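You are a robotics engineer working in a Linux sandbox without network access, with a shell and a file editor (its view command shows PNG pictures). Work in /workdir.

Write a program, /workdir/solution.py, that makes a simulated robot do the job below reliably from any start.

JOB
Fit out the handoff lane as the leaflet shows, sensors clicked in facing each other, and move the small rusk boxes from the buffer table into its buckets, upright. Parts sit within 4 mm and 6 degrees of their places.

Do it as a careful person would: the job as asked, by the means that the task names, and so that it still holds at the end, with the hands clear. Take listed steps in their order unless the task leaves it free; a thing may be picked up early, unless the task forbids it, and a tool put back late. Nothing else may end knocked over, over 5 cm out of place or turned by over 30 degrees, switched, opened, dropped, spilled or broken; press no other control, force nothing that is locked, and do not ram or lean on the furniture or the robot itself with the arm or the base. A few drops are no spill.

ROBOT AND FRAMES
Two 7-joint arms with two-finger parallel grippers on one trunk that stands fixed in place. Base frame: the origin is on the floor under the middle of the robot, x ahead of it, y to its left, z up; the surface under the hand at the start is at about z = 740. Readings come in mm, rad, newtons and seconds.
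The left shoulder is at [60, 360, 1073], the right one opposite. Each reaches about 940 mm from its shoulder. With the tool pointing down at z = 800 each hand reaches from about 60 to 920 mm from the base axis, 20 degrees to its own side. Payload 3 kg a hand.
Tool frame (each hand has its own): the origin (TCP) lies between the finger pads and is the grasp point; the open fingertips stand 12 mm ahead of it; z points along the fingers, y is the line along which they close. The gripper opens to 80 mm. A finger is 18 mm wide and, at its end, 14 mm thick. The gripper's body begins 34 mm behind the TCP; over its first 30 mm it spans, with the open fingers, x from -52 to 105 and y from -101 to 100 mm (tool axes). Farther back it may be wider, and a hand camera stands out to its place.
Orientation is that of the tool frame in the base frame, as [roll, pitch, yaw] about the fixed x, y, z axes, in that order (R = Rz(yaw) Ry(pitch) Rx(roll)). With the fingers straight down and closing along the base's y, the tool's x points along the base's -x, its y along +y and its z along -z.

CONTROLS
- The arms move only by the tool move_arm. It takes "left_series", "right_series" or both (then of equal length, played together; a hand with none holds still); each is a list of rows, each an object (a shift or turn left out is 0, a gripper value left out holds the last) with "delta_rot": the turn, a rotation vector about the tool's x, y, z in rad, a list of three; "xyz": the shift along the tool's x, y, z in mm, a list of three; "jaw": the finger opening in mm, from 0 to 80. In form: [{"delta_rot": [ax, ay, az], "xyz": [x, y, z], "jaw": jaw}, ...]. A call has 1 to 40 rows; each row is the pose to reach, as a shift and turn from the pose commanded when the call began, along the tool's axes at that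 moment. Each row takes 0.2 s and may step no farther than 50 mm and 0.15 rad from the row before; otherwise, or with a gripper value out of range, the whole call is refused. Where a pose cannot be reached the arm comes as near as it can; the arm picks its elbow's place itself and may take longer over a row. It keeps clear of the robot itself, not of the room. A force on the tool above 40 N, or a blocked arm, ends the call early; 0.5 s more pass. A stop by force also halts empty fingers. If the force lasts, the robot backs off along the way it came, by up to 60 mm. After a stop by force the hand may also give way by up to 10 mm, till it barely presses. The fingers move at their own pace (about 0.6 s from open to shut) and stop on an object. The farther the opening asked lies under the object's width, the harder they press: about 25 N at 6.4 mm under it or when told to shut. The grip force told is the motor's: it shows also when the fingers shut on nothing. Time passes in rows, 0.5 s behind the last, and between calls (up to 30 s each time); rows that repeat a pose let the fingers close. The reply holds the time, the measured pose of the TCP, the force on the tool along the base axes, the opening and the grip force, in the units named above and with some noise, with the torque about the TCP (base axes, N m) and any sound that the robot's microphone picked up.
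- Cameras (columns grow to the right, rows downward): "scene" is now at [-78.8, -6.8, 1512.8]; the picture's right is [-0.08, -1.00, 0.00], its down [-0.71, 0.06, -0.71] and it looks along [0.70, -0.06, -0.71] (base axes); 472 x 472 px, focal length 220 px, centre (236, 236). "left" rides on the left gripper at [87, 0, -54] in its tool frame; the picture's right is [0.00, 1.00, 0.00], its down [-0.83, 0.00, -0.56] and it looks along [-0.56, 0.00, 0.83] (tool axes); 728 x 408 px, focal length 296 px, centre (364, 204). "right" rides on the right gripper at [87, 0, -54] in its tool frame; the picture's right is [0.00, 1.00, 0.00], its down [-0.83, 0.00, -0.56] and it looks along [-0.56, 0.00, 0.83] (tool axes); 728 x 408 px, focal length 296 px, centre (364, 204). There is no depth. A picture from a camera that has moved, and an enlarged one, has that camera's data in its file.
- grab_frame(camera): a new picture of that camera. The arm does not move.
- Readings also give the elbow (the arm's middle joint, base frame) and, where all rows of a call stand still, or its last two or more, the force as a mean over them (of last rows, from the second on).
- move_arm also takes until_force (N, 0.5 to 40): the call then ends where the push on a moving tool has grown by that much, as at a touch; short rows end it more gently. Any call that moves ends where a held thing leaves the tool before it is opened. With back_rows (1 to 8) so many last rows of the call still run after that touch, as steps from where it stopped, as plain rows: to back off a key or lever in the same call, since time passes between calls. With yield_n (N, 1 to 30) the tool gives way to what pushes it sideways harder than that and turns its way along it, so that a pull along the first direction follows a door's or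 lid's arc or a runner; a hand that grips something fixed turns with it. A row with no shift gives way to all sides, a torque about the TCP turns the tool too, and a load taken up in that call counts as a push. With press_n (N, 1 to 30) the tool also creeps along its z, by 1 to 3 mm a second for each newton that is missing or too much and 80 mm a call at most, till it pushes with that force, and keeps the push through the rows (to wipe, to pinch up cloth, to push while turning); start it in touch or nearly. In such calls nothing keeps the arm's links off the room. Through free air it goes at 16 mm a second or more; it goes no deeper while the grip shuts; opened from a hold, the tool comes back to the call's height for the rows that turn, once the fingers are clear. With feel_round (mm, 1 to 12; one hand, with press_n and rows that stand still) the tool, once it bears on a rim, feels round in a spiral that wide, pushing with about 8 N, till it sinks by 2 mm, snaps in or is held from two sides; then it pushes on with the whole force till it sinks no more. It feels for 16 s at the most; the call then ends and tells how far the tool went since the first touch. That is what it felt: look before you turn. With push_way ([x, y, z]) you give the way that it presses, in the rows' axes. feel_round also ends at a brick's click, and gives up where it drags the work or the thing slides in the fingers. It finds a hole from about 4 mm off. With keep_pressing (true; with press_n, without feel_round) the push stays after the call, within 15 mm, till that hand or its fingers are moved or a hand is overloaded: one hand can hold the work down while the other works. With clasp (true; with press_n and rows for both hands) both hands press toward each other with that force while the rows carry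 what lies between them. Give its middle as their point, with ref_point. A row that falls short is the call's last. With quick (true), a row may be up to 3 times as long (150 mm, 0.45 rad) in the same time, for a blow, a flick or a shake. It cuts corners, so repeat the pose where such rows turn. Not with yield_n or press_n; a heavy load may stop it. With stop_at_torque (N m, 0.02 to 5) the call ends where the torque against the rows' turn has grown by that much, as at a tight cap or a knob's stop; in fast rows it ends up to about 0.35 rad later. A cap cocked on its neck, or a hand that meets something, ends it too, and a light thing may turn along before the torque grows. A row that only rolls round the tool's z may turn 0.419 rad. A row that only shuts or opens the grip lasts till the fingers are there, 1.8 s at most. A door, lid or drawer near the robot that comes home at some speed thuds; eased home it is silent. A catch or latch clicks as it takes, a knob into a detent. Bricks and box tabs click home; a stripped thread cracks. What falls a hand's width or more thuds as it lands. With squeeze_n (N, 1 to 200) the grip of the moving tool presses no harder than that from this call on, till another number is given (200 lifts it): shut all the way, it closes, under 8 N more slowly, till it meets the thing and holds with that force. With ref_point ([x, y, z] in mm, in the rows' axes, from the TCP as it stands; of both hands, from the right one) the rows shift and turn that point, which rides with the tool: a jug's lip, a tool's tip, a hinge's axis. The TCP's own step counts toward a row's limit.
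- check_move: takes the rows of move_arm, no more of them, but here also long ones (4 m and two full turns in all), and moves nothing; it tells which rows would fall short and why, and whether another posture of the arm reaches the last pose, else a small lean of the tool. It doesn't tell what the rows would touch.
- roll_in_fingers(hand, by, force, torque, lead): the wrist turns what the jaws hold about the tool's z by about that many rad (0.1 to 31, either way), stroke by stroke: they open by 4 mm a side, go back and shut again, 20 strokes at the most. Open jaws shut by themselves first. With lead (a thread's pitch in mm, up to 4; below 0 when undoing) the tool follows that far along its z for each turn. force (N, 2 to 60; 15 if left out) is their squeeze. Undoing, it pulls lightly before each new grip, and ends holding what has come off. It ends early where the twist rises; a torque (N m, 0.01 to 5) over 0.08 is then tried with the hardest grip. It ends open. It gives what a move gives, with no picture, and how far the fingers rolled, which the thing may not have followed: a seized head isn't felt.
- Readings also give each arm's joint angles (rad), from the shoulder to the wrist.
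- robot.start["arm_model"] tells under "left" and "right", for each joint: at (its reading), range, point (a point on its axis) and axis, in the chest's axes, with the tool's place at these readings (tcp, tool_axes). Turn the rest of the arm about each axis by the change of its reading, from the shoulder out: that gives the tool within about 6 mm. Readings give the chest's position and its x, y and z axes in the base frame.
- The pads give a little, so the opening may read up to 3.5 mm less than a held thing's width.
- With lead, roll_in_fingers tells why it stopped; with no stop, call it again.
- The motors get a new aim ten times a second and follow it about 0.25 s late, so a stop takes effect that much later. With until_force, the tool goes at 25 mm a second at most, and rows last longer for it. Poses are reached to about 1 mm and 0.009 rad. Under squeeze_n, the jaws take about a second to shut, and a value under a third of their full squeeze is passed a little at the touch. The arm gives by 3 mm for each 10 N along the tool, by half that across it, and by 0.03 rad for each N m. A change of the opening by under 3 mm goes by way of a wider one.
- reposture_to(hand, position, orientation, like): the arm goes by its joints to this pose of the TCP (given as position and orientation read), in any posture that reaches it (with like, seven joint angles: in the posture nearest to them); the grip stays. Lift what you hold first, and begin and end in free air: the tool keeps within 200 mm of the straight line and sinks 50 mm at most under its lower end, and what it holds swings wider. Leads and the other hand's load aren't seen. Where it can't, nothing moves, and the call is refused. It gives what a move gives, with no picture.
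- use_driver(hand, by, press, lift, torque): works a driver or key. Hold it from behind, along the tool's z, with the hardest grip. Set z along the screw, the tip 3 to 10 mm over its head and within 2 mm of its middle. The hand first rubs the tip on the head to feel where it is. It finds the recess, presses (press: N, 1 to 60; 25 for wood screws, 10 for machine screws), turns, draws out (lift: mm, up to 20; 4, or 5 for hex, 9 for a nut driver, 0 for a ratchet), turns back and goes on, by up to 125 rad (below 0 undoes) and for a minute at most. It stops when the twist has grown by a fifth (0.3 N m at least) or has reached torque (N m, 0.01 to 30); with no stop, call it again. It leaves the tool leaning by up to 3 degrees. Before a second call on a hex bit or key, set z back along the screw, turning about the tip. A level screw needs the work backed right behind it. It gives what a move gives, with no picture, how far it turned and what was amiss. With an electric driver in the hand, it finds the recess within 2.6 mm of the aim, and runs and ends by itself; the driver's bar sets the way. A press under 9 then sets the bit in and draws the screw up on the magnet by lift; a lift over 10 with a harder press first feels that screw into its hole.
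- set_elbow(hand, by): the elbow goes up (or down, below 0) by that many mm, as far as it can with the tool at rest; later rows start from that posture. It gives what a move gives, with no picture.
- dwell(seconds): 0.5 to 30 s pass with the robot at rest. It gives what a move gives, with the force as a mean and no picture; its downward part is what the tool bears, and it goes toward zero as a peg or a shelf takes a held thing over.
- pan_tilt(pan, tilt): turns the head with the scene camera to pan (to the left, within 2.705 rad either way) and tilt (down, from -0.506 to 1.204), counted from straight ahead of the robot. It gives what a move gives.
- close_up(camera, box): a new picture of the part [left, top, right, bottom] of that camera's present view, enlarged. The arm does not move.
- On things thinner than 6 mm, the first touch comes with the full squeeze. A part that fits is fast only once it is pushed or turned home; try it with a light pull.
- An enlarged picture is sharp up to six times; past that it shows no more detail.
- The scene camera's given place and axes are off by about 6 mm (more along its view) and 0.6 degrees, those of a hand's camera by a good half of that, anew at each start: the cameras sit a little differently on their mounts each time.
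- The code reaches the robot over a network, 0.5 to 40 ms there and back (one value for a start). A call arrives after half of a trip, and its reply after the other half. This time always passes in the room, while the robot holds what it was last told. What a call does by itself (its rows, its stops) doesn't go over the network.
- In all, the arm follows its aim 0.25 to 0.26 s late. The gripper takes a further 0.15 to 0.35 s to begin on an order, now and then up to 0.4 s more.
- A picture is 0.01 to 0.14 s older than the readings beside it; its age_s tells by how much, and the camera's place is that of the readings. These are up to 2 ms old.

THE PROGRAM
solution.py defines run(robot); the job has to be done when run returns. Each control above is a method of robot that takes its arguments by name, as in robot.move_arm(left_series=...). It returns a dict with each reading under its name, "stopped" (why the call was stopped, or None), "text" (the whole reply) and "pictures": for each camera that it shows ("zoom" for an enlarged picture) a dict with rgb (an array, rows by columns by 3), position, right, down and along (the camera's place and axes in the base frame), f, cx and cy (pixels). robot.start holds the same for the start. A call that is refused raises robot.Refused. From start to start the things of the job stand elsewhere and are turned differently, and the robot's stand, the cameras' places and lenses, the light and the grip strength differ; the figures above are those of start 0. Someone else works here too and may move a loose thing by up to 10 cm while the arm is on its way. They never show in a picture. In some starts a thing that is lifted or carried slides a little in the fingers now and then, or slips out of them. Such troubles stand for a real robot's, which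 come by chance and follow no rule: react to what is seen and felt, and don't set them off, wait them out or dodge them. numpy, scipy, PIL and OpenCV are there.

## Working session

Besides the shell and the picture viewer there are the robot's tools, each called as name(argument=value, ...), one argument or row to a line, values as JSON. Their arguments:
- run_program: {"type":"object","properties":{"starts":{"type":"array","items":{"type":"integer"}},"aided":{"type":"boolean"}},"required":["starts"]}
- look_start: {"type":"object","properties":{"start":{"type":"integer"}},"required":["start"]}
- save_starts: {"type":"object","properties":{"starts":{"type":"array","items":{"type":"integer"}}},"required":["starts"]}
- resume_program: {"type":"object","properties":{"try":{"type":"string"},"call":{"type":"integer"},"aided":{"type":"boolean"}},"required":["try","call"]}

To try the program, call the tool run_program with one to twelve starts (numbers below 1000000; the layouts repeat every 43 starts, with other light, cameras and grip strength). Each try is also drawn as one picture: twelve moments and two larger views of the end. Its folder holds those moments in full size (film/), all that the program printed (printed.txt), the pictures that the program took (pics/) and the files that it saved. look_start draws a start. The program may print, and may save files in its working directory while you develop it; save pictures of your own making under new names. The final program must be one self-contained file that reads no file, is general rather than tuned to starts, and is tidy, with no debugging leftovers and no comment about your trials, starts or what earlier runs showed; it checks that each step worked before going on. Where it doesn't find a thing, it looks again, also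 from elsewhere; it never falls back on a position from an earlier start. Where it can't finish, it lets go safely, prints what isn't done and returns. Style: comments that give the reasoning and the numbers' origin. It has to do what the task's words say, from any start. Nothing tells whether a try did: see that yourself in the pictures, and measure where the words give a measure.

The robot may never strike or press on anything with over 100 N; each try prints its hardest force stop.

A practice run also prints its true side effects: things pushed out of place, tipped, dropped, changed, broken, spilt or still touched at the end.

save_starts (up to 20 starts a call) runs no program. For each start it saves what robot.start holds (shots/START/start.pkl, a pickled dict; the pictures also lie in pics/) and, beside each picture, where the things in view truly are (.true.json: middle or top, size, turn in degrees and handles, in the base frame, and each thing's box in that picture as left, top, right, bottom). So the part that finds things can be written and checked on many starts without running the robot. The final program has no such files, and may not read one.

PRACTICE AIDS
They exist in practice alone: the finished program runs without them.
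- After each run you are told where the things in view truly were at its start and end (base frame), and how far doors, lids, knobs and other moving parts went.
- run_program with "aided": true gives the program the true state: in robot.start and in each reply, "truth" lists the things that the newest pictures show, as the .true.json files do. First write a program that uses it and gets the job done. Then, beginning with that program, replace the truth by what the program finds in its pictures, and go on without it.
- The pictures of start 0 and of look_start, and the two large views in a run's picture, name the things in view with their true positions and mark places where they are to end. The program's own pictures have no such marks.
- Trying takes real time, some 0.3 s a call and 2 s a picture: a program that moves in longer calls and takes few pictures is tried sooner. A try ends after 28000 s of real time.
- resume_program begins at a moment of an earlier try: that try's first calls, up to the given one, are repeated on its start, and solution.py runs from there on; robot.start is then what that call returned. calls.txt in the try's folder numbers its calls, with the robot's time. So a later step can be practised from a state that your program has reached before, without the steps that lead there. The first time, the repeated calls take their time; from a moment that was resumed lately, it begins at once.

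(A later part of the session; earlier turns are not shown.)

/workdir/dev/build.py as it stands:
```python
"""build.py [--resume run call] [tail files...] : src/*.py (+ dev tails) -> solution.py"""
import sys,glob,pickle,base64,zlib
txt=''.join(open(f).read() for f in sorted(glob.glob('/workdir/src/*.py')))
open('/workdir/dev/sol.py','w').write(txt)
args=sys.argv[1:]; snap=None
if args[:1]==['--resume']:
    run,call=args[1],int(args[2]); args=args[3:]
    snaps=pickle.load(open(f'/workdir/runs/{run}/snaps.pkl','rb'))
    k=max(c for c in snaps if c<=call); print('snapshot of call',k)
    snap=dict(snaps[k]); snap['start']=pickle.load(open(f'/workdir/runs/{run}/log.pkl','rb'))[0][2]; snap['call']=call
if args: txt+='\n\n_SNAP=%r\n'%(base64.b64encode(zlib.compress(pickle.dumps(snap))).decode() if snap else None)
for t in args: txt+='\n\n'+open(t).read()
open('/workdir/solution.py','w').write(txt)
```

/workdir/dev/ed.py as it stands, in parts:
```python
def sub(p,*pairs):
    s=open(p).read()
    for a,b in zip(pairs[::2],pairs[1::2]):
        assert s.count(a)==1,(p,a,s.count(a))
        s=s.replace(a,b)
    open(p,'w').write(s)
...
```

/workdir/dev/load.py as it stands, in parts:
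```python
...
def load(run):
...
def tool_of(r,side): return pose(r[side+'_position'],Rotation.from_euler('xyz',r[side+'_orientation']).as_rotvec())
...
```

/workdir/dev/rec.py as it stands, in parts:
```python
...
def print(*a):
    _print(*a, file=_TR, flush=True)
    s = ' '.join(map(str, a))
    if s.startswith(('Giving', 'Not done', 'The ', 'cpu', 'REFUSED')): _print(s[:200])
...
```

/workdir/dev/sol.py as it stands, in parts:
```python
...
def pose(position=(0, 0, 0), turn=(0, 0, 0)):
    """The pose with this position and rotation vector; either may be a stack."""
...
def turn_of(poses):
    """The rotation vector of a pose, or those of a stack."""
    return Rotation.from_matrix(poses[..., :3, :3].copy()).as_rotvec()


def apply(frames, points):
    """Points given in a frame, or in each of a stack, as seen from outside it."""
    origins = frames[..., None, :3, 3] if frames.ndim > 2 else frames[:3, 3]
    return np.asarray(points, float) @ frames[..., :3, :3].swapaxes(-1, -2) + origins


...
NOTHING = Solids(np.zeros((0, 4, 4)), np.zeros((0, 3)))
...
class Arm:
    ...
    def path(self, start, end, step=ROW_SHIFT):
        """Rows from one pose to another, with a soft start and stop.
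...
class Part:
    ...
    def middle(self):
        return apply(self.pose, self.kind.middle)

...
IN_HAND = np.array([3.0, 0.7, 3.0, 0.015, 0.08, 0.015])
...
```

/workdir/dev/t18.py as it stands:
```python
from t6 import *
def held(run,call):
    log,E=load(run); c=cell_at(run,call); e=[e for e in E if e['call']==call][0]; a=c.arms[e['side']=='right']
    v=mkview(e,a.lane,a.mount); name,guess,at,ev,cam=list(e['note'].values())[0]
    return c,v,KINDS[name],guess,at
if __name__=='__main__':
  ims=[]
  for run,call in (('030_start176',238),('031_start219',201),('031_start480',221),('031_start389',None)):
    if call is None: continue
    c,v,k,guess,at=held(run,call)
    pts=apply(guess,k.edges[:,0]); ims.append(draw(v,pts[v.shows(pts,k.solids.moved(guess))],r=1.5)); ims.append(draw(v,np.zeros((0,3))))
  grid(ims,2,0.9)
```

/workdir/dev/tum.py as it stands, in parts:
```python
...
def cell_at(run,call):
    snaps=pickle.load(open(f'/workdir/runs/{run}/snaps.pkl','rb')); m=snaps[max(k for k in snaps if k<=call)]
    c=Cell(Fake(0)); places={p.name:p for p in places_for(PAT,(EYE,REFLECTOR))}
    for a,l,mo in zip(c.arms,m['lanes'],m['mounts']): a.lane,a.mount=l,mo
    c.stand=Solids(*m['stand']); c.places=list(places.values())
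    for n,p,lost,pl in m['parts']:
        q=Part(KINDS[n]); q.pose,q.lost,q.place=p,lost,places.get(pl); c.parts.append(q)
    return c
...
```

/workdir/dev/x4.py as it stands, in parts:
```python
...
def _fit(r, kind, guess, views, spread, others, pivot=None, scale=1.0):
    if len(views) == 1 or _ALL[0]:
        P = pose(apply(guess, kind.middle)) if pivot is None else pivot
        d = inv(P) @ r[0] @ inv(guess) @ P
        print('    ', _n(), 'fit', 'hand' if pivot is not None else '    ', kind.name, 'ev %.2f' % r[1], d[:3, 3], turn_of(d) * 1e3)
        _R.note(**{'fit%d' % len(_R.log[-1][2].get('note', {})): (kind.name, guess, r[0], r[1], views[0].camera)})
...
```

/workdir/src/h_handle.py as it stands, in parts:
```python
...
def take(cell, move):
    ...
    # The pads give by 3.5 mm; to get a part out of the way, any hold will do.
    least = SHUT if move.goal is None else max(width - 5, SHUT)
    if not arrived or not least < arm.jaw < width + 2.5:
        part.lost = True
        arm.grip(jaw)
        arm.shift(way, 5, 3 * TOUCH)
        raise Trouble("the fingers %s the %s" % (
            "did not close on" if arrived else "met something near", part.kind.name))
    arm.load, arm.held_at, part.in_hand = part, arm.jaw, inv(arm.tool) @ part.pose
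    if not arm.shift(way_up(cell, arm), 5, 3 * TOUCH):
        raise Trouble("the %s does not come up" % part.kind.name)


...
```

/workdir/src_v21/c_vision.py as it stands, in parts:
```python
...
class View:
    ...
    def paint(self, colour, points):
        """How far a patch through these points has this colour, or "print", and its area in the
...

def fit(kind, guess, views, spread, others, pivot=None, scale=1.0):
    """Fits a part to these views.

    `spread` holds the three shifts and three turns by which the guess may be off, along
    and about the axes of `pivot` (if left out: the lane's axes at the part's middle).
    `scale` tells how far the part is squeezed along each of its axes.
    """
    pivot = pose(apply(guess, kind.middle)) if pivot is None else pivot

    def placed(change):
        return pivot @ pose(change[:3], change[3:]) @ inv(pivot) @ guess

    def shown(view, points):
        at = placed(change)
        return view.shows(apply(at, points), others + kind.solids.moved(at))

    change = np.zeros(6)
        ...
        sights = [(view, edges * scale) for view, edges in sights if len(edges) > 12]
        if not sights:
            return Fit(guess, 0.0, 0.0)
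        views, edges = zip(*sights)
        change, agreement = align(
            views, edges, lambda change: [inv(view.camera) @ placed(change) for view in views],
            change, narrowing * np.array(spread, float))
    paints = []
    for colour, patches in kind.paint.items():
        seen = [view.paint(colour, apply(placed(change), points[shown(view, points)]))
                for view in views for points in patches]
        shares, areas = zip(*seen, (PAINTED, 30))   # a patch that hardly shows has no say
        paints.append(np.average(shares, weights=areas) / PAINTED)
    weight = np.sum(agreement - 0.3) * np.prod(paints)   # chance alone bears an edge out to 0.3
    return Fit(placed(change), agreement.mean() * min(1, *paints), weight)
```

```bash
cd /workdir && python - <<'E'
import sys; sys.path.insert(0,'dev')
from ed import *
sub('src/c_vision.py','''def fit(kind, guess, views, spread, others, pivot=None, scale=1.0):
    """Fits a part to these views.

    `spread` holds the three shifts and three turns by which the guess may be off, along
    and about the axes of `pivot` (if left out: the lane's axes at the part's middle).
    `scale` tells how far the part is squeezed along each of its axes.
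    """
    pivot = pose(apply(guess, kind.middle)) if pivot is None else pivot
''','''def fit(kind, guess, views, spread, others, tool=None, scale=1.0):
    """Fits a part to these views.

    `spread` holds the three shifts and three turns by which the guess may be off, along and
    about the lane's axes at the part's middle, or those of the `tool` that holds it. Of a held
    part only the main colour counts: at that slant its glossy marks mirror the room.
    `scale` tells how far the part is squeezed along each of its axes.
    """
    pivot = pose(apply(guess, kind.middle)) if tool is None else tool
''','''    for colour, patches in kind.paint.items():
        seen = [view.paint(colour, apply(placed(change), points[shown(view, points)]))
                for view in views for points in patches]
''','''    for colour in kind.paint if tool is None else [kind.colour]:
        seen = [view.paint(colour, apply(placed(change), points[shown(view, points)]))
                for view in views for points in kind.paint[colour]]
''')
E
python dev/build.py; cd dev; cat > t19.py <<'E'
from t18 import *
for run,call in (('030_start176',238),('031_start219',201),('031_start480',221)):
    c,v,k,guess,at=held(run,call)
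    for sp in (IN_HAND,IN_HAND*(3,1,3,1,3,1)):
        f=fit(k,guess,[v],sp,NOTHING,v.tool); d=inv(v.tool)@f.pose@inv(guess)@v.tool; print(run,'%.2f'%f.evidence,d[:3,3],turn_of(d)*1e3)
E
python t19.py; cd ..; grep -h -B6 -A3 "met something\|did not close" runs/031_start352/trace.txt runs/031_start474/trace.txt | cut -c1-170
```

```text
030_start176 0.80 [ 0.15  1.07 -0.46] [ -1.14 -15.92   1.41]
030_start176 0.78 [-0.09  1.07 -0.56] [-0.18  2.3  -0.06]
031_start219 0.81 [-0.1   0.6  -0.19] [ -5.96 -10.02   4.77]
031_start219 0.81 [-0.16  0.61 -0.28] [-5.52 -5.02  4.69]
031_start480 0.57 [ 0.03  1.93 -0.95] [-7.43 27.62 12.21]
031_start480 0.52 [ 0.01  1.6  -0.35] [-12.92 -21.23  11.71]
     [271] fit      red box ev 0.81 [-0.19 -0.04 -0.06] [  0.24  -0.45 -20.90]
     [271] fit      red box ev 0.82 [-0.15  0.22  0.02] [ 0.10 -0.42 -9.03]
     [271] fit      red box ev 0.78 [-0.65  0.29 -0.04] [ 0.65 -0.29  3.86]
     [271] fit      blue box ev 0.82 [-0.72 -0.16 -0.09] [ 0.48  0.49  1.81]
     [273] {'until_force': 5.0} err [-0.57 -0.04 24.02] F [ 0.00 -0.20  0.70] jaw 63.9 ['stopped in row 8 (right hand): touch'] 
     [275] {'until_force': 15.0} err [-0.30  1.59  0.10] F [-0.00  0.80 -0.90] jaw 63.9  
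Setback: the fingers met something near the yellow box
[275] ?? search -45 222 ['yellow box']
     [277] ELBOW raise_elbow left [ 0.30 -0.56 -0.59  2.55 -0.35  1.10 -0.05] -> [-0.21 -0.47 -0.11  2.56 -0.06  1.05 -0.28] moved [ 0.10 -0.10 -0.20] 
     [292] examined yellow box  [-59.00 249.00 818.00] [-0.00  0.00  1.00]
--
     [170] fit      rail ev 0.79 [ 0.97  0.16 -0.10] [-0.18  1.69 -1.15]
[170] == right rail right rail from [ -71.00 -503.00  740.00] to [  0.00 -87.00 814.00] cost 3.5 w 16 lean 8 [-20.00   0.00  23.00]
     [173] fit      rail ev 0.79 [ 1.07  0.84 -0.22] [ 0.01  0.81  3.38]
     [175] {'until_force': 5.0} err [-0.51 -0.61  1.40] F [-0.40  1.00 -0.40] jaw 35.9  
     [176] {'squeeze_n': 200} err [ 0.00  0.00  0.00] F [-0.10 -0.00 -0.40] jaw 0.0  
     [178] {'until_force': 15.0} err [ 0.20  0.98  0.00] F [ 0.30  0.50  0.30] jaw 36.2  
Setback: the fingers did not close on the rail
[178] ?? search -69 -503 ['rail']
     [194] examined rail  [ -77.00 -585.00  750.00] [ 0.00  0.00  1.00]
    [194] ?? rail at [ -77.00 -585.00  750.00] up [ 0.00  0.00  1.00]
```

```bash
cd /workdir/dev && cat > t20.py <<'E'
from t6 import *
rows={}
for d in sorted(glob.glob('/workdir/runs/03[01]_*')):
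    run=os.path.basename(d); log,E=load(run); c=cell_at(run,10**6)
    for e in E:
        n=list(e['note'].values())
        if e['side'] in('left','right') and e['p']['f']>400 and len(n)==2 and e['reading'][e['side']+'_grasp_force']>5:
            a=c.arms[e['side']=='right']; tool=inv(a.lane)@tool_of(e['reading'],e['side']); name,guess,at,ev,cam=n[0]; k=KINDS[name]
            if ev<0.5: continue
            g,f=inv(tool)@guess,inv(tool)@at; ax=abs(g[1,:3]).argmax(); jaw=e['reading'][e['side']+'_grip_width']
            def off(h):
                o=apply(inv(h),[0,0,0.])[ax]-k.middle[ax]; 
                if name=='bucket' and jaw<10: o-=np.sign(o)*(26.75,63.25)[ax]
                if name=='eye' and ax==0: o-=0.75
                if name=='reflector' and ax==0: o-=0.45
                s=np.sign(h[1,ax]); return [o*s,h[0,ax]*s*1e3,h[2,ax]*s*1e3]
            rows.setdefault(name.split()[-1]+(' wall' if jaw<10 else ''),[]).append(off(g)+off(f))
for k,r in rows.items():
    r=np.array(r); print(k,len(r),'fit vs centred rms',np.sqrt((r[:,3:]**2).mean(0)),'fit vs guess rms',np.sqrt(((r[:,3:]-r[:,:3])**2).mean(0)),'max',abs(r[:,3:]).max(0),abs(r[:,3:]-r[:,:3]).max(0))
E
python t20.py
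```

```text
bucket wall 15 fit vs centred rms [ 0.98  4.6  13.15] fit vs guess rms [ 0.53  2.98 13.  ] max [ 3.67  9.22 32.61] [ 1.1   6.55 31.27]
eye 14 fit vs centred rms [0.25 2.66 4.09] fit vs guess rms [0.64 1.91 2.81] max [0.52 5.63 8.14] [1.69 3.38 4.42]
reflector 16 fit vs centred rms [0.25 3.44 5.03] fit vs guess rms [0.62 2.23 6.21] max [ 0.49  7.46 10.06] [ 1.25  4.55 15.32]
box 179 fit vs centred rms [0.28 3.87 4.67] fit vs guess rms [0.55 2.5  3.05] max [ 1.61 17.86 24.85] [ 1.41  7.79 10.44]
rail 1 fit vs centred rms [0.07 1.9  0.41] fit vs guess rms [0.18 1.06 0.01] max [0.07 1.9  0.41] [0.18 1.06 0.01]
```

```bash
cd /workdir/dev && sed -i 's/^for k,r in rows.items():/print(np.array(rows["bucket wall"]))\nfor k,r in rows.items():/' t20.py && python t20.py | head -16
```

```text
[[  0.59   0.67  -3.93  -0.35  -0.02   9.06]
 [  0.62  -3.81   0.2    0.03  -4.2   -6.99]
 [ -0.2    3.03   1.99   0.16   2.77  11.21]
 [ -0.67  -0.53  -2.85   0.02   2.07   5.25]
 [ -0.66  -1.79  -0.94  -0.32  -4.6   -6.77]
 [  0.36   0.15  -3.25   0.12   0.96  -7.8 ]
 [ -3.69  -4.66   3.28  -3.67  -2.07   7.58]
 [ -0.96  -2.67  -1.34  -0.63  -9.22 -32.61]
 [  0.17  -1.45  -3.34   0.11  -5.17  -5.2 ]
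 [ -0.46  -3.26  -2.27   0.04  -5.82 -26.95]
 [  1.43  -2.39  -4.57   0.33   1.29   9.02]
 [ -0.34   1.39  -0.98   0.09   4.07   6.34]
 [  0.53  -6.62  -1.74  -0.06  -4.78   7.73]
 [ -0.21  -3.74   1.47   0.05  -4.01  -6.75]
 [ -0.05   2.91  -0.14   0.06   7.68  10.09]]
bucket wall 15 fit vs centred rms [ 0.98  4.6  13.15] fit vs guess rms [ 0.53  2.98 13.  ] max [ 3.67  9.22 32.61] [ 1.1   6.55 31.27]
```

```bash
cd /workdir && python - <<'E'
import sys; sys.path.insert(0,'dev')
from ed import *
sub('src/h_handle.py','''    arm.load, arm.held_at, part.in_hand = part, arm.jaw, inv(arm.tool) @ part.pose
''','''    centring = pose(-Y * (inv(arm.tool) @ tool)[1, 3])   # the closing fingers do that
    arm.load, arm.held_at, part.in_hand = part, arm.jaw, centring @ inv(arm.tool) @ part.pose
''')
sub('dev/x4.py','pivot=None, scale=1.0','tool=None, scale=1.0','if pivot is None else pivot','if tool is None else tool',"'hand' if pivot is not None","'hand' if tool is not None")
E
python dev/build.py dev/rec.py dev/x4.py dev/chaos.py; df -h /workdir | tail -1; du -sh runs
```

```text
/dev/vda        252G  3.7G   78G   5% /
1.8G	runs
```

run_program(
  starts=[435,308,349,263,516,517,522,523,525,526,527,518],
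)

```text
start 435: the program ran to its end; ended at 2226 s after 1114 calls; force stops 1, the hardest at 40 N; side effects: none; picture: runs/036_start435/film.png
truly, at the start (base frame, mm): lane bucket middle [477.0, -235.0, 756.0], turned 26.0 degrees; lane bucket middle [664.0, -223.0, 756.0], turned -106.0 degrees; lane bucket middle [765.0, -229.0, 756.0], turned -92.0 degrees; lane bucket middle [871.0, -209.0, 756.0], turned -100.0 degrees; guide rail middle [596.0, -98.0, 750.0], turned -89.0 degrees; guide rail middle [706.0, -339.0, 750.0], turned 86.0 degrees; small rusk box middle [821.0, 347.0, 817.0], turned -168.0 degrees; small rusk box middle [613.0, 450.0, 817.0], turned -91.0 degrees; small rusk box middle [684.0, 430.0, 817.0], turned -42.0 degrees; small rusk box middle [686.0, 270.0, 817.0], turned -95.0 degrees; small rusk box middle [848.0, 454.0, 817.0], turned 26.0 degrees; small rusk box middle [753.0, 305.0, 817.0], turned -89.0 degrees; small rusk box middle [674.0, 356.0, 817.0], turned 75.0 degrees; small rusk box middle [758.0, 361.0, 817.0], turned -90.0 degrees; small rusk box middle [592.0, 361.0, 817.0], turned -121.0 degrees; small rusk box middle [759.0, 420.0, 817.0], turned -83.0 degrees
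truly, at the end (base frame, mm): lane bucket middle [754.0, 50.0, 796.0], turned -90.0 degrees; lane bucket middle [832.0, 51.0, 796.0], turned -90.0 degrees; lane bucket middle [676.0, 50.0, 796.0], turned -90.0 degrees; lane bucket middle [598.0, 51.0, 796.0], turned -90.0 degrees; guide rail middle [715.0, -36.0, 824.0], turned 90.0 degrees; guide rail middle [714.0, 137.0, 824.0], turned -90.0 degrees; small rusk box middle [676.0, 49.0, 828.0], turned 90.0 degrees; small rusk box middle [755.0, 92.0, 828.0], turned -90.0 degrees; small rusk box middle [677.0, 91.0, 828.0], turned -90.0 degrees; small rusk box middle [833.0, 10.0, 828.0], turned 90.0 degrees; small rusk box middle [833.0, 51.0, 828.0], turned 91.0 degrees; small rusk box middle [753.0, 50.0, 828.0], turned -90.0 degrees; small rusk box middle [677.0, 9.0, 828.0], turned 90.0 degrees; small rusk box middle [598.0, 51.0, 828.0], turned -90.0 degrees; small rusk box middle [599.0, 92.0, 828.0], turned -90.0 degrees; small rusk box middle [598.0, 10.0, 828.0], turned -90.0 degrees
The lane is fitted out and filled.
cpu 250 wall 2069

start 308: the program ran to its end; ended at 542 s after 319 calls; force stops 0; side effects: none; picture: runs/036_start308/film.png
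truly, at the start (base frame, mm): lane bucket middle [549.0, -82.0, 756.0], turned 159.0 degrees; lane bucket middle [716.0, -135.0, 756.0], turned -112.0 degrees; lane bucket middle [822.0, -112.0, 756.0], turned 97.0 degrees; lane bucket middle [910.0, -138.0, 756.0], turned -92.0 degrees; guide rail middle [666.0, -277.0, 750.0], turned -98.0 degrees; guide rail middle [734.0, -337.0, 750.0], turned -90.0 degrees; small rusk box middle [866.0, 399.0, 817.0], turned -2.0 degrees; small rusk box middle [658.0, 482.0, 817.0], turned -20.0 degrees; small rusk box middle [724.0, 494.0, 817.0], turned -89.0 degrees; small rusk box middle [730.0, 342.0, 817.0], turned 42.0 degrees; small rusk box middle [891.0, 487.0, 817.0], turned -93.0 degrees; small rusk box middle [824.0, 329.0, 817.0], turned -93.0 degrees; small rusk box middle [725.0, 411.0, 817.0], turned -90.0 degrees; small rusk box middle [801.0, 444.0, 817.0], turned -82.0 degrees; small rusk box middle [646.0, 410.0, 817.0], turned -112.0 degrees; small rusk box middle [800.0, 521.0, 817.0], turned -29.0 degrees
truly, at the end (base frame, mm): lane bucket middle [882.0, 100.0, 796.0], turned 90.0 degrees; lane bucket middle [804.0, 100.0, 796.0], turned -90.0 degrees; lane bucket middle [726.0, 100.0, 796.0], turned 90.0 degrees; lane bucket middle [911.0, -137.0, 756.0], turned -91.0 degrees; guide rail middle [666.0, -277.0, 750.0], turned -98.0 degrees; guide rail middle [734.0, -337.0, 750.0], turned -90.0 degrees; small rusk box middle [866.0, 399.0, 817.0], turned -2.0 degrees; small rusk box middle [658.0, 482.0, 817.0], turned -20.0 degrees; small rusk box middle [724.0, 494.0, 817.0], turned -89.0 degrees; small rusk box middle [730.0, 342.0, 817.0], turned 42.0 degrees; small rusk box middle [891.0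, 487.0, 817.0], turned -93.0 degrees; small rusk box middle [824.0, 329.0, 817.0], turned -93.0 degrees; small rusk box middle [725.0, 411.0, 817.0], turned -90.0 degrees; small rusk box middle [801.0, 444.0, 817.0], turned -82.0 degrees; small rusk box middle [646.0, 410.0, 817.0], turned -112.0 degrees; small rusk box middle [800.0, 521.0, 817.0], turned -29.0 degrees
Not done: bucket 4, left rail, right rail, eye, reflector, right box of row 1, left box of row 1, middle box of row 1, right box of row 2, left box of row 2, middle box of row 2, right box of row 3, l
cpu 70 wall 552

start 349: the program ran to its end; ended at 1443 s after 792 calls; force stops 0; side effects: none; picture: runs/036_start349/film.png
truly, at the start (base frame, mm): lane bucket middle [477.0, -235.0, 756.0], turned 26.0 degrees; lane bucket middle [664.0, -223.0, 756.0], turned -106.0 degrees; lane bucket middle [765.0, -230.0, 756.0], turned -92.0 degrees; lane bucket middle [871.0, -209.0, 756.0], turned -100.0 degrees; guide rail middle [595.0, -98.0, 750.0], turned -89.0 degrees; guide rail middle [706.0, -340.0, 750.0], turned 86.0 degrees; small rusk box middle [821.0, 347.0, 817.0], turned -168.0 degrees; small rusk box middle [613.0, 450.0, 817.0], turned -91.0 degrees; small rusk box middle [684.0, 430.0, 817.0], turned -42.0 degrees; small rusk box middle [686.0, 270.0, 817.0], turned -95.0 degrees; small rusk box middle [848.0, 454.0, 817.0], turned 26.0 degrees; small rusk box middle [753.0, 304.0, 817.0], turned -89.0 degrees; small rusk box middle [674.0, 356.0, 817.0], turned 75.0 degrees; small rusk box middle [758.0, 361.0, 817.0], turned -90.0 degrees; small rusk box middle [592.0, 361.0, 817.0], turned -121.0 degrees; small rusk box middle [759.0, 419.0, 817.0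], turned -83.0 degrees
truly, at the end (base frame, mm): lane bucket middle [832.0, 50.0, 796.0], turned -90.0 degrees; lane bucket middle [754.0, 50.0, 796.0], turned -90.0 degrees; lane bucket middle [676.0, 50.0, 796.0], turned -90.0 degrees; lane bucket middle [598.0, 50.0, 796.0], turned -90.0 degrees; guide rail middle [715.0, -37.0, 824.0], turned -90.0 degrees; guide rail middle [715.0, 137.0, 824.0], turned 90.0 degrees; small rusk box middle [676.0, 50.0, 828.0], turned 90.0 degrees; small rusk box middle [754.0, 92.0, 828.0], turned -90.0 degrees; small rusk box middle [675.0, 91.0, 828.0], turned -90.0 degrees; small rusk box middle [832.0, 9.0, 828.0], turned 90.0 degrees; small rusk box middle [832.0, 51.0, 828.0], turned 90.0 degrees; small rusk box middle [754.0, 50.0, 828.0], turned -90.0 degrees; small rusk box middle [675.0, 9.0, 828.0], turned 90.0 degrees; small rusk box middle [598.0, 49.0, 828.0], turned -90.0 degrees; small rusk box middle [754.0, 9.0, 828.0], turned 90.0 degrees; small rusk box middle [598.0, 9.0, 828.0], turned 90.0 degrees
The lane is fitted out and filled.
cpu 113 wall 1174

start 263: the program ran to its end; ended at 1508 s after 835 calls; force stops 0; side effects: none; picture: runs/036_start263/film.png
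truly, at the start (base frame, mm): lane bucket middle [477.0, -235.0, 756.0], turned 26.0 degrees; lane bucket middle [664.0, -223.0, 756.0], turned -106.0 degrees; lane bucket middle [765.0, -230.0, 756.0], turned -92.0 degrees; lane bucket middle [871.0, -209.0, 756.0], turned -100.0 degrees; guide rail middle [595.0, -98.0, 750.0], turned -89.0 degrees; guide rail middle [706.0, -340.0, 750.0], turned 86.0 degrees; small rusk box middle [821.0, 347.0, 817.0], turned -168.0 degrees; small rusk box middle [613.0, 450.0, 817.0], turned -91.0 degrees; small rusk box middle [684.0, 430.0, 817.0], turned -42.0 degrees; small rusk box middle [686.0, 270.0, 817.0], turned -95.0 degrees; small rusk box middle [848.0, 454.0, 817.0], turned 26.0 degrees; small rusk box middle [753.0, 304.0, 817.0], turned -89.0 degrees; small rusk box middle [674.0, 356.0, 817.0], turned 75.0 degrees; small rusk box middle [758.0, 361.0, 817.0], turned -90.0 degrees; small rusk box middle [592.0, 361.0, 817.0], turned -121.0 degrees; small rusk box middle [759.0, 419.0, 817.0], turned -83.0 degrees
truly, at the end (base frame, mm): lane bucket middle [598.0, 50.0, 796.0], turned 90.0 degrees; lane bucket middle [832.0, 50.0, 796.0], turned -90.0 degrees; lane bucket middle [754.0, 50.0, 796.0], turned -90.0 degrees; lane bucket middle [676.0, 50.0, 796.0], turned -90.0 degrees; guide rail middle [715.0, 137.0, 824.0], turned 90.0 degrees; guide rail middle [715.0, -37.0, 824.0], turned -90.0 degrees; small rusk box middle [677.0, 51.0, 828.0], turned 90.0 degrees; small rusk box middle [753.0, 92.0, 828.0], turned -90.0 degrees; small rusk box middle [676.0, 92.0, 828.0], turned -90.0 degrees; small rusk box middle [833.0, 10.0, 828.0], turned 90.0 degrees; small rusk box middle [833.0, 51.0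, 828.0], turned 90.0 degrees; small rusk box middle [753.0, 50.0, 828.0], turned -90.0 degrees; small rusk box middle [675.0, 9.0, 828.0], turned 90.0 degrees; small rusk box middle [598.0, 50.0, 828.0], turned -90.0 degrees; small rusk box middle [753.0, 9.0, 828.0], turned 90.0 degrees; small rusk box middle [597.0, 9.0, 828.0], turned -90.0 degrees
The lane is fitted out and filled.
cpu 144 wall 1279

start 516: the program ran to its end; ended at 1379 s after 747 calls; force stops 0; side effects: none; picture: runs/036_start516/film.png
truly, at the start (base frame, mm): lane bucket middle [649.0, -264.0, 756.0], turned 75.0 degrees; lane bucket middle [464.0, -180.0, 756.0], turned 56.0 degrees; lane bucket middle [563.0, -510.0, 756.0], turned -156.0 degrees; lane bucket middle [840.0, -252.0, 756.0], turned 95.0 degrees; guide rail middle [622.0, -387.0, 750.0], turned -93.0 degrees; guide rail middle [645.0, -430.0, 750.0], turned -89.0 degrees; small rusk box middle [782.0, 330.0, 817.0], turned -91.0 degrees; small rusk box middle [532.0, 396.0, 817.0], turned 149.0 degrees; small rusk box middle [609.0, 384.0, 817.0], turned -96.0 degrees; small rusk box middle [631.0, 233.0, 817.0], turned 43.0 degrees; small rusk box middle [776.0, 397.0, 817.0], turned -91.0 degrees; small rusk box middle [707.0, 245.0, 817.0], turned -92.0 degrees; small rusk box middle [628.0, 309.0, 817.0], turned -93.0 degrees; small rusk box middle [706.0, 322.0, 817.0], turned 42.0 degrees; small rusk box middle [538.0, 295.0, 817.0], turned -67.0 degrees; small rusk box middle [706.0, 392.0, 817.0], turned -87.0 degrees
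truly, at the end (base frame, mm): lane bucket middle [548.0, 0.0, 796.0], turned 90.0 degrees; lane bucket middle [626.0, 0.0, 796.0], turned 90.0 degrees; lane bucket middle [782.0, 1.0, 796.0], turned 90.0 degrees; lane bucket middle [704.0, 1.0, 796.0], turned 90.0 degrees; guide rail middle [665.0, 87.0, 824.0], turned -90.0 degrees; guide rail middle [665.0, -87.0, 824.0], turned -90.0 degrees; small rusk box middle [627.0, -1.0, 828.0], turned -90.0 degrees; small rusk box middle [549.0, 0.0, 828.0], turned -90.0 degrees; small rusk box middle [782.0, -41.0, 828.0], turned 90.0 degrees; small rusk box middle [782.0, 42.0, 828.0], turned 90.0 degrees; small rusk box middle [548.0, 41.0, 828.0], turned -90.0 degrees; small rusk box middle [705.0, 0.0, 828.0], turned -90.0 degrees; small rusk box middle [704.0, 42.0, 828.0], turned -89.0 degrees; small rusk box middle [626.0, -41.0, 828.0], turned -90.0 degrees; small rusk box middle [782.0, 1.0, 828.0], turned 91.0 degrees; small rusk box middle [626.0, 42.0, 828.0], turned -90.0 degrees
The lane is fitted out and filled.
cpu 118 wall 1161

start 517: the program ran to its end; ended at 1087 s after 628 calls; force stops 0; side effects: none; picture: runs/036_start517/film.png
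truly, at the start (base frame, mm): lane bucket middle [570.0, -132.0, 756.0], turned -84.0 degrees; lane bucket middle [426.0, 1.0, 756.0], turned -82.0 degrees; lane bucket middle [726.0, -188.0, 756.0], turned -90.0 degrees; lane bucket middle [827.0, -151.0, 756.0], turned -81.0 degrees; guide rail middle [536.0, -252.0, 750.0], turned -96.0 degrees; guide rail middle [594.0, -403.0, 750.0], turned -91.0 degrees; small rusk box middle [797.0, 397.0, 817.0], turned -87.0 degrees; small rusk box middle [543.0, 492.0, 817.0], turned -76.0 degrees; small rusk box middle [616.0, 474.0, 817.0], turned -84.0 degrees; small rusk box middle [639.0, 347.0, 817.0], turned -85.0 degrees; small rusk box middle [787.0, 495.0, 817.0], turned -87.0 degrees; small rusk box middle [706.0, 327.0, 817.0], turned -87.0 degrees; small rusk box middle [618.0, 409.0, 817.0], turned -99.0 degrees; small rusk box middle [719.0, 428.0, 817.0], turned 177.0 degrees; small rusk box middle [531.0, 421.0, 817.0], turned -82.0 degrees; small rusk box middle [698.0, 491.0, 817.0], turned -82.0 degrees
truly, at the end (base frame, mm): lane bucket middle [782.0, 100.0, 796.0], turned -90.0 degrees; lane bucket middle [548.0, 100.0, 796.0], turned -90.0 degrees; lane bucket middle [626.0, 100.0, 796.0], turned -90.0 degrees; lane bucket middle [704.0, 100.0, 796.0], turned -90.0 degrees; guide rail middle [665.0, 187.0, 824.0], turned 90.0 degrees; guide rail middle [665.0, 13.0, 824.0], turned -90.0 degrees; small rusk box middle [626.0, 99.0, 828.0], turned -90.0 degrees; small rusk box middle [627.0, 58.0, 828.0], turned -90.0 degrees; small rusk box middle [547.0, 59.0, 828.0], turned 90.0 degrees; small rusk box middle [783.0, 142.0, 828.0], turned 90.0 degrees; small rusk box middle [782.0,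 101.0, 828.0], turned -90.0 degrees; small rusk box middle [705.0, 141.0, 828.0], turned -90.0 degrees; small rusk box middle [547.0, 101.0, 828.0], turned 90.0 degrees; small rusk box middle [703.0, 99.0, 828.0], turned 90.0 degrees; small rusk box middle [547.0, 141.0, 828.0], turned -90.0 degrees; small rusk box middle [782.0, 59.0, 828.0], turned -90.0 degrees
The lane is fitted out and filled.
cpu 81 wall 924

start 522: the program ran to its end; ended at 1688 s after 877 calls; force stops 0; side effects: none; picture: runs/036_start522/film.png
truly, at the start (base frame, mm): lane bucket middle [400.0, -240.0, 756.0], turned -156.0 degrees; lane bucket middle [613.0, -279.0, 756.0], turned -95.0 degrees; lane bucket middle [667.0, -151.0, 756.0], turned 11.0 degrees; lane bucket middle [744.0, -255.0, 756.0], turned -165.0 degrees; guide rail middle [627.0, -382.0, 750.0], turned -87.0 degrees; guide rail middle [639.0, -464.0, 750.0], turned -89.0 degrees; small rusk box middle [776.0, 329.0, 817.0], turned -78.0 degrees; small rusk box middle [542.0, 380.0, 817.0], turned -70.0 degrees; small rusk box middle [627.0, 375.0, 817.0], turned -79.0 degrees; small rusk box middle [627.0, 216.0, 817.0], turned -169.0 degrees; small rusk box middle [785.0, 394.0, 817.0], turned -85.0 degrees; small rusk box middle [699.0, 221.0, 817.0], turned -88.0 degrees; small rusk box middle [617.0, 300.0, 817.0], turned 87.0 degrees; small rusk box middle [694.0, 296.0, 817.0], turned -93.0 degrees; small rusk box middle [534.0, 290.0, 817.0], turned -88.0 degrees; small rusk box middle [705.0, 395.0, 817.0], turned -88.0 degrees
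truly, at the end (base frame, mm): lane bucket middle [782.0, 1.0, 796.0], turned 90.0 degrees; lane bucket middle [548.0, 1.0, 796.0], turned -90.0 degrees; lane bucket middle [626.0, 0.0, 796.0], turned 90.0 degrees; lane bucket middle [704.0, 1.0, 796.0], turned 90.0 degrees; guide rail middle [664.0, 87.0, 824.0], turned -90.0 degrees; guide rail middle [665.0, -87.0, 824.0], turned -90.0 degrees; small rusk box middle [549.0, 42.0, 828.0], turned -90.0 degrees; small rusk box middle [704.0, 1.0, 828.0], turned -90.0 degrees; small rusk box middle [782.0, -40.0, 828.0], turned 90.0 degrees; small rusk box middle [625.0, 41.0, 828.0], turned -90.0 degrees; small rusk box middle [704.0, -40.0, 828.0], turned -90.0 degrees; small rusk box middle [626.0, -41.0, 828.0], turned -90.0 degrees; small rusk box middle [704.0, 42.0, 828.0], turned 90.0 degrees; small rusk box middle [548.0, 0.0, 828.0], turned -90.0 degrees; small rusk box middle [626.0, 1.0, 828.0], turned 90.0 degrees; small rusk box middle [782.0, 41.0, 828.0], turned 91.0 degrees
The lane is fitted out and filled.
cpu 164 wall 1393

start 523: the program ran to its end; ended at 561 s after 323 calls; force stops 0; side effects: none; picture: runs/036_start523/film.png
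truly, at the start (base frame, mm): lane bucket middle [549.0, -82.0, 756.0], turned 159.0 degrees; lane bucket middle [716.0, -135.0, 756.0], turned -112.0 degrees; lane bucket middle [822.0, -112.0, 756.0], turned 97.0 degrees; lane bucket middle [910.0, -138.0, 756.0], turned -92.0 degrees; guide rail middle [666.0, -277.0, 750.0], turned -98.0 degrees; guide rail middle [734.0, -337.0, 750.0], turned -90.0 degrees; small rusk box middle [866.0, 399.0, 817.0], turned -2.0 degrees; small rusk box middle [658.0, 482.0, 817.0], turned -20.0 degrees; small rusk box middle [724.0, 494.0, 817.0], turned -89.0 degrees; small rusk box middle [730.0, 342.0, 817.0], turned 42.0 degrees; small rusk box middle [891.0, 487.0, 817.0], turned -93.0 degrees; small rusk box middle [824.0, 329.0, 817.0], turned -93.0 degrees; small rusk box middle [725.0, 411.0, 817.0], turned -90.0 degrees; small rusk box middle [801.0, 444.0, 817.0], turned -82.0 degrees; small rusk box middle [646.0, 410.0, 817.0], turned -112.0 degrees; small rusk box middle [800.0, 521.0, 817.0], turned -29.0 degrees
truly, at the end (base frame, mm): lane bucket middle [882.0, 100.0, 796.0], turned 90.0 degrees; lane bucket middle [804.0, 100.0, 796.0], turned -90.0 degrees; lane bucket middle [726.0, 100.0, 796.0], turned -90.0 degrees; lane bucket middle [911.0, -135.0, 756.0], turned -93.0 degrees; guide rail middle [666.0, -277.0, 750.0], turned -98.0 degrees; guide rail middle [734.0, -337.0, 750.0], turned -90.0 degrees; small rusk box middle [866.0, 399.0, 817.0], turned -2.0 degrees; small rusk box middle [658.0, 482.0, 817.0], turned -20.0 degrees; small rusk box middle [724.0, 494.0, 817.0], turned -89.0 degrees; small rusk box middle [730.0, 342.0, 817.0], turned 42.0 degrees; small rusk box middle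 [891.0, 487.0, 817.0], turned -93.0 degrees; small rusk box middle [824.0, 329.0, 817.0], turned -93.0 degrees; small rusk box middle [725.0, 411.0, 817.0], turned -90.0 degrees; small rusk box middle [801.0, 444.0, 817.0], turned -82.0 degrees; small rusk box middle [646.0, 410.0, 817.0], turned -112.0 degrees; small rusk box middle [800.0, 521.0, 817.0], turned -29.0 degrees
Not done: bucket 4, left rail, right rail, eye, reflector, right box of row 1, left box of row 1, middle box of row 1, right box of row 2, left box of row 2, middle box of row 2, right box of row 3, l
cpu 73 wall 576

start 525: the program ran to its end; ended at 527 s after 279 calls; force stops 0; side effects: none; picture: runs/036_start525/film.png
truly, at the start (base frame, mm): lane bucket middle [488.0, -281.0, 756.0], turned 127.0 degrees; lane bucket middle [637.0, -225.0, 756.0], turned -93.0 degrees; lane bucket middle [725.0, -254.0, 756.0], turned -90.0 degrees; lane bucket middle [814.0, -235.0, 756.0], turned -104.0 degrees; guide rail middle [527.0, -511.0, 750.0], turned 82.0 degrees; guide rail middle [567.0, -448.0, 750.0], turned -92.0 degrees; small rusk box middle [776.0, 320.0, 817.0], turned -96.0 degrees; small rusk box middle [557.0, 413.0, 817.0], turned 3.0 degrees; small rusk box middle [637.0, 378.0, 817.0], turned -93.0 degrees; small rusk box middle [637.0, 243.0, 817.0], turned -86.0 degrees; small rusk box middle [802.0, 401.0, 817.0], turned -94.0 degrees; small rusk box middle [713.0, 221.0, 817.0], turned -136.0 degrees; small rusk box middle [633.0, 306.0, 817.0], turned -87.0 degrees; small rusk box middle [698.0, 322.0, 817.0], turned -90.0 degrees; small rusk box middle [538.0, 314.0, 817.0], turned -79.0 degrees; small rusk box middle [722.0, 386.0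, 817.0], turned -100.0 degrees
truly, at the end (base frame, mm): lane bucket middle [619.0, -245.0, 756.0], turned -37.0 degrees; lane bucket middle [782.0, 0.0, 796.0], turned -90.0 degrees; lane bucket middle [728.0, -255.0, 756.0], turned -92.0 degrees; lane bucket middle [814.0, -235.0, 756.0], turned -104.0 degrees; guide rail middle [527.0, -511.0, 750.0], turned 82.0 degrees; guide rail middle [567.0, -448.0, 750.0], turned -92.0 degrees; small rusk box middle [776.0, 320.0, 817.0], turned -96.0 degrees; small rusk box middle [557.0, 413.0, 817.0], turned 3.0 degrees; small rusk box middle [637.0, 378.0, 817.0], turned -93.0 degrees; small rusk box middle [637.0, 243.0, 817.0], turned -86.0 degrees; small rusk box middle [802.0, 401.0, 817.0], turned -94.0 degrees; small rusk box middle [713.0, 221.0, 817.0], turned -136.0 degrees; small rusk box middle [633.0, 306.0, 817.0], turned -87.0 degrees; small rusk box middle [698.0, 322.0, 817.0], turned -90.0 degrees; small rusk box middle [538.0, 314.0, 817.0], turned -79.0 degrees; small rusk box middle [722.0, 386.0, 817.0], turned -100.0 degrees
Not done: bucket 2, bucket 3, bucket 4, left rail, right rail, eye, reflector, right box of row 1, left box of row 1, middle box of row 1, right box of row 2, left box of row 2, middle box of row 2, r
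cpu 96 wall 571

start 526: the program ran to its end; ended at 1798 s after 957 calls; force stops 0; side effects: none; picture: runs/036_start526/film.png
truly, at the start (base frame, mm): lane bucket middle [548.0, -309.0, 756.0], turned -161.0 degrees; lane bucket middle [689.0, -322.0, 756.0], turned 96.0 degrees; lane bucket middle [786.0, -296.0, 756.0], turned -87.0 degrees; lane bucket middle [874.0, -309.0, 756.0], turned -94.0 degrees; guide rail middle [639.0, -429.0, 750.0], turned -87.0 degrees; guide rail middle [712.0, -496.0, 750.0], turned -91.0 degrees; small rusk box middle [848.0, 237.0, 817.0], turned -96.0 degrees; small rusk box middle [600.0, 339.0, 817.0], turned -45.0 degrees; small rusk box middle [679.0, 351.0, 817.0], turned 122.0 degrees; small rusk box middle [664.0, 198.0, 817.0], turned -132.0 degrees; small rusk box middle [844.0, 312.0, 817.0], turned -94.0 degrees; small rusk box middle [754.0, 180.0, 817.0], turned -69.0 degrees; small rusk box middle [673.0, 274.0, 817.0], turned -93.0 degrees; small rusk box middle [770.0, 276.0, 817.0], turned -95.0 degrees; small rusk box middle [578.0, 253.0, 817.0], turned 18.0 degrees; small rusk box middle [760.0, 337.0, 817.0], turned -91.0 degrees
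truly, at the end (base frame, mm): lane bucket middle [598.0, -50.0, 796.0], turned -90.0 degrees; lane bucket middle [676.0, -49.0, 796.0], turned -90.0 degrees; lane bucket middle [754.0, -50.0, 796.0], turned -90.0 degrees; lane bucket middle [833.0, -49.0, 796.0], turned -90.0 degrees; guide rail middle [715.0, 37.0, 824.0], turned -90.0 degrees; guide rail middle [716.0, -136.0, 824.0], turned -90.0 degrees; small rusk box middle [598.0, -9.0, 828.0], turned -90.0 degrees; small rusk box middle [677.0, -90.0, 828.0], turned 90.0 degrees; small rusk box middle [833.0, -90.0, 828.0], turned -90.0 degrees; small rusk box middle [598.0, -91.0, 828.0], turned -90.0 degrees; small rusk box middle [676.0, -48.0, 828.0], turned -90.0 degrees; small rusk box middle [755.0, -9.0, 828.0], turned -90.0 degrees; small rusk box middle [754.0, -51.0, 828.0], turned 90.0 degrees; small rusk box middle [598.0, -49.0, 828.0], turned -90.0 degrees; small rusk box middle [833.0, -50.0, 828.0], turned -90.0 degrees; small rusk box middle [677.0, -8.0, 828.0], turned 90.0 degrees
The lane is fitted out and filled.
cpu 199 wall 1557

start 527: the program ran to its end; ended at 2585 s after 1301 calls; force stops 0; side effects: none; picture: runs/036_start527/film.png
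truly, at the start (base frame, mm): lane bucket middle [438.0, -260.0, 756.0], turned -97.0 degrees; lane bucket middle [597.0, -357.0, 756.0], turned 52.0 degrees; lane bucket middle [706.0, -426.0, 756.0], turned 90.0 degrees; lane bucket middle [805.0, -363.0, 756.0], turned -83.0 degrees; guide rail middle [433.0, -481.0, 750.0], turned -96.0 degrees; guide rail middle [616.0, -625.0, 750.0], turned -124.0 degrees; small rusk box middle [799.0, 207.0, 817.0], turned -81.0 degrees; small rusk box middle [555.0, 289.0, 817.0], turned -98.0 degrees; small rusk box middle [627.0, 278.0, 817.0], turned -87.0 degrees; small rusk box middle [622.0, 120.0, 817.0], turned -95.0 degrees; small rusk box middle [785.0, 282.0, 817.0], turned -94.0 degrees; small rusk box middle [691.0, 144.0, 817.0], turned -98.0 degrees; small rusk box middle [616.0, 202.0, 817.0], turned -164.0 degrees; small rusk box middle [726.0, 204.0, 817.0], turned -88.0 degrees; small rusk box middle [535.0, 206.0, 817.0], turned -85.0 degrees; small rusk box middle [698.0, 309.0, 817.0], turned 11.0 degrees
truly, at the end (base frame, mm): lane bucket middle [782.0, -100.0, 796.0], turned 90.0 degrees; lane bucket middle [548.0, -100.0, 796.0], turned -90.0 degrees; lane bucket middle [704.0, -100.0, 796.0], turned -90.0 degrees; lane bucket middle [626.0, -100.0, 796.0], turned 90.0 degrees; guide rail middle [665.0, -187.0, 824.0], turned -90.0 degrees; guide rail middle [665.0, -13.0, 824.0], turned -90.0 degrees; small rusk box middle [626.0, -99.0, 828.0], turned -90.0 degrees; small rusk box middle [549.0, -100.0, 828.0], turned -90.0 degrees; small rusk box middle [626.0, -58.0, 828.0], turned -90.0 degrees; small rusk box middle [781.0, -141.0, 828.0], turned 90.0 degrees; small rusk box middle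 [547.0, -58.0, 828.0], turned -90.0 degrees; small rusk box middle [703.0, -99.0, 828.0], turned -90.0 degrees; small rusk box middle [703.0, -58.0, 828.0], turned -90.0 degrees; small rusk box middle [626.0, -141.0, 828.0], turned -90.0 degrees; small rusk box middle [782.0, -101.0, 828.0], turned -90.0 degrees; small rusk box middle [549.0, -141.0, 828.0], turned 90.0 degrees
The lane is fitted out and filled.
cpu 365 wall 2461

start 518: the program ran to its end; ended at 1639 s after 880 calls; force stops 0; side effects: none; picture: runs/036_start518/film.png
truly, at the start (base frame, mm): lane bucket middle [514.0, -278.0, 756.0], turned -39.0 degrees; lane bucket middle [642.0, -296.0, 756.0], turned -84.0 degrees; lane bucket middle [738.0, -308.0, 756.0], turned -89.0 degrees; lane bucket middle [819.0, -311.0, 756.0], turned -95.0 degrees; guide rail middle [556.0, -416.0, 750.0], turned -93.0 degrees; guide rail middle [604.0, -557.0, 750.0], turned 46.0 degrees; small rusk box middle [785.0, 272.0, 817.0], turned -67.0 degrees; small rusk box middle [556.0, 338.0, 817.0], turned 124.0 degrees; small rusk box middle [635.0, 362.0, 817.0], turned 178.0 degrees; small rusk box middle [637.0, 171.0, 817.0], turned -95.0 degrees; small rusk box middle [772.0, 357.0, 817.0], turned 89.0 degrees; small rusk box middle [712.0, 191.0, 817.0], turned -137.0 degrees; small rusk box middle [632.0, 268.0, 817.0], turned 68.0 degrees; small rusk box middle [711.0, 280.0, 817.0], turned -81.0 degrees; small rusk box middle [527.0, 259.0, 817.0], turned -91.0 degrees; small rusk box middle [706.0, 342.0, 817.0], turned -87.0 degrees
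truly, at the end (base frame, mm): lane bucket middle [704.0, -50.0, 796.0], turned -90.0 degrees; lane bucket middle [548.0, -50.0, 796.0], turned 90.0 degrees; lane bucket middle [782.0, -50.0, 796.0], turned 90.0 degrees; lane bucket middle [626.0, -50.0, 796.0], turned -90.0 degrees; guide rail middle [665.0, -137.0, 824.0], turned -90.0 degrees; guide rail middle [665.0, 37.0, 824.0], turned 90.0 degrees; small rusk box middle [549.0, -8.0, 828.0], turned -90.0 degrees; small rusk box middle [704.0, -51.0, 828.0], turned -90.0 degrees; small rusk box middle [626.0, -9.0, 828.0], turned 90.0 degrees; small rusk box middle [782.0, -91.0, 828.0], turned -90.0 degrees; small rusk box middle [626.0, -51.0, 828.0], turned -90.0 degrees; small rusk box middle [626.0, -91.0, 828.0], turned -90.0 degrees; small rusk box middle [704.0, -10.0, 828.0], turned 89.0 degrees; small rusk box middle [548.0, -49.0, 828.0], turned -90.0 degrees; small rusk box middle [704.0, -92.0, 828.0], turned -90.0 degrees; small rusk box middle [547.0, -90.0, 828.0], turned -90.0 degrees
The lane is fitted out and filled.
cpu 163 wall 1416
```

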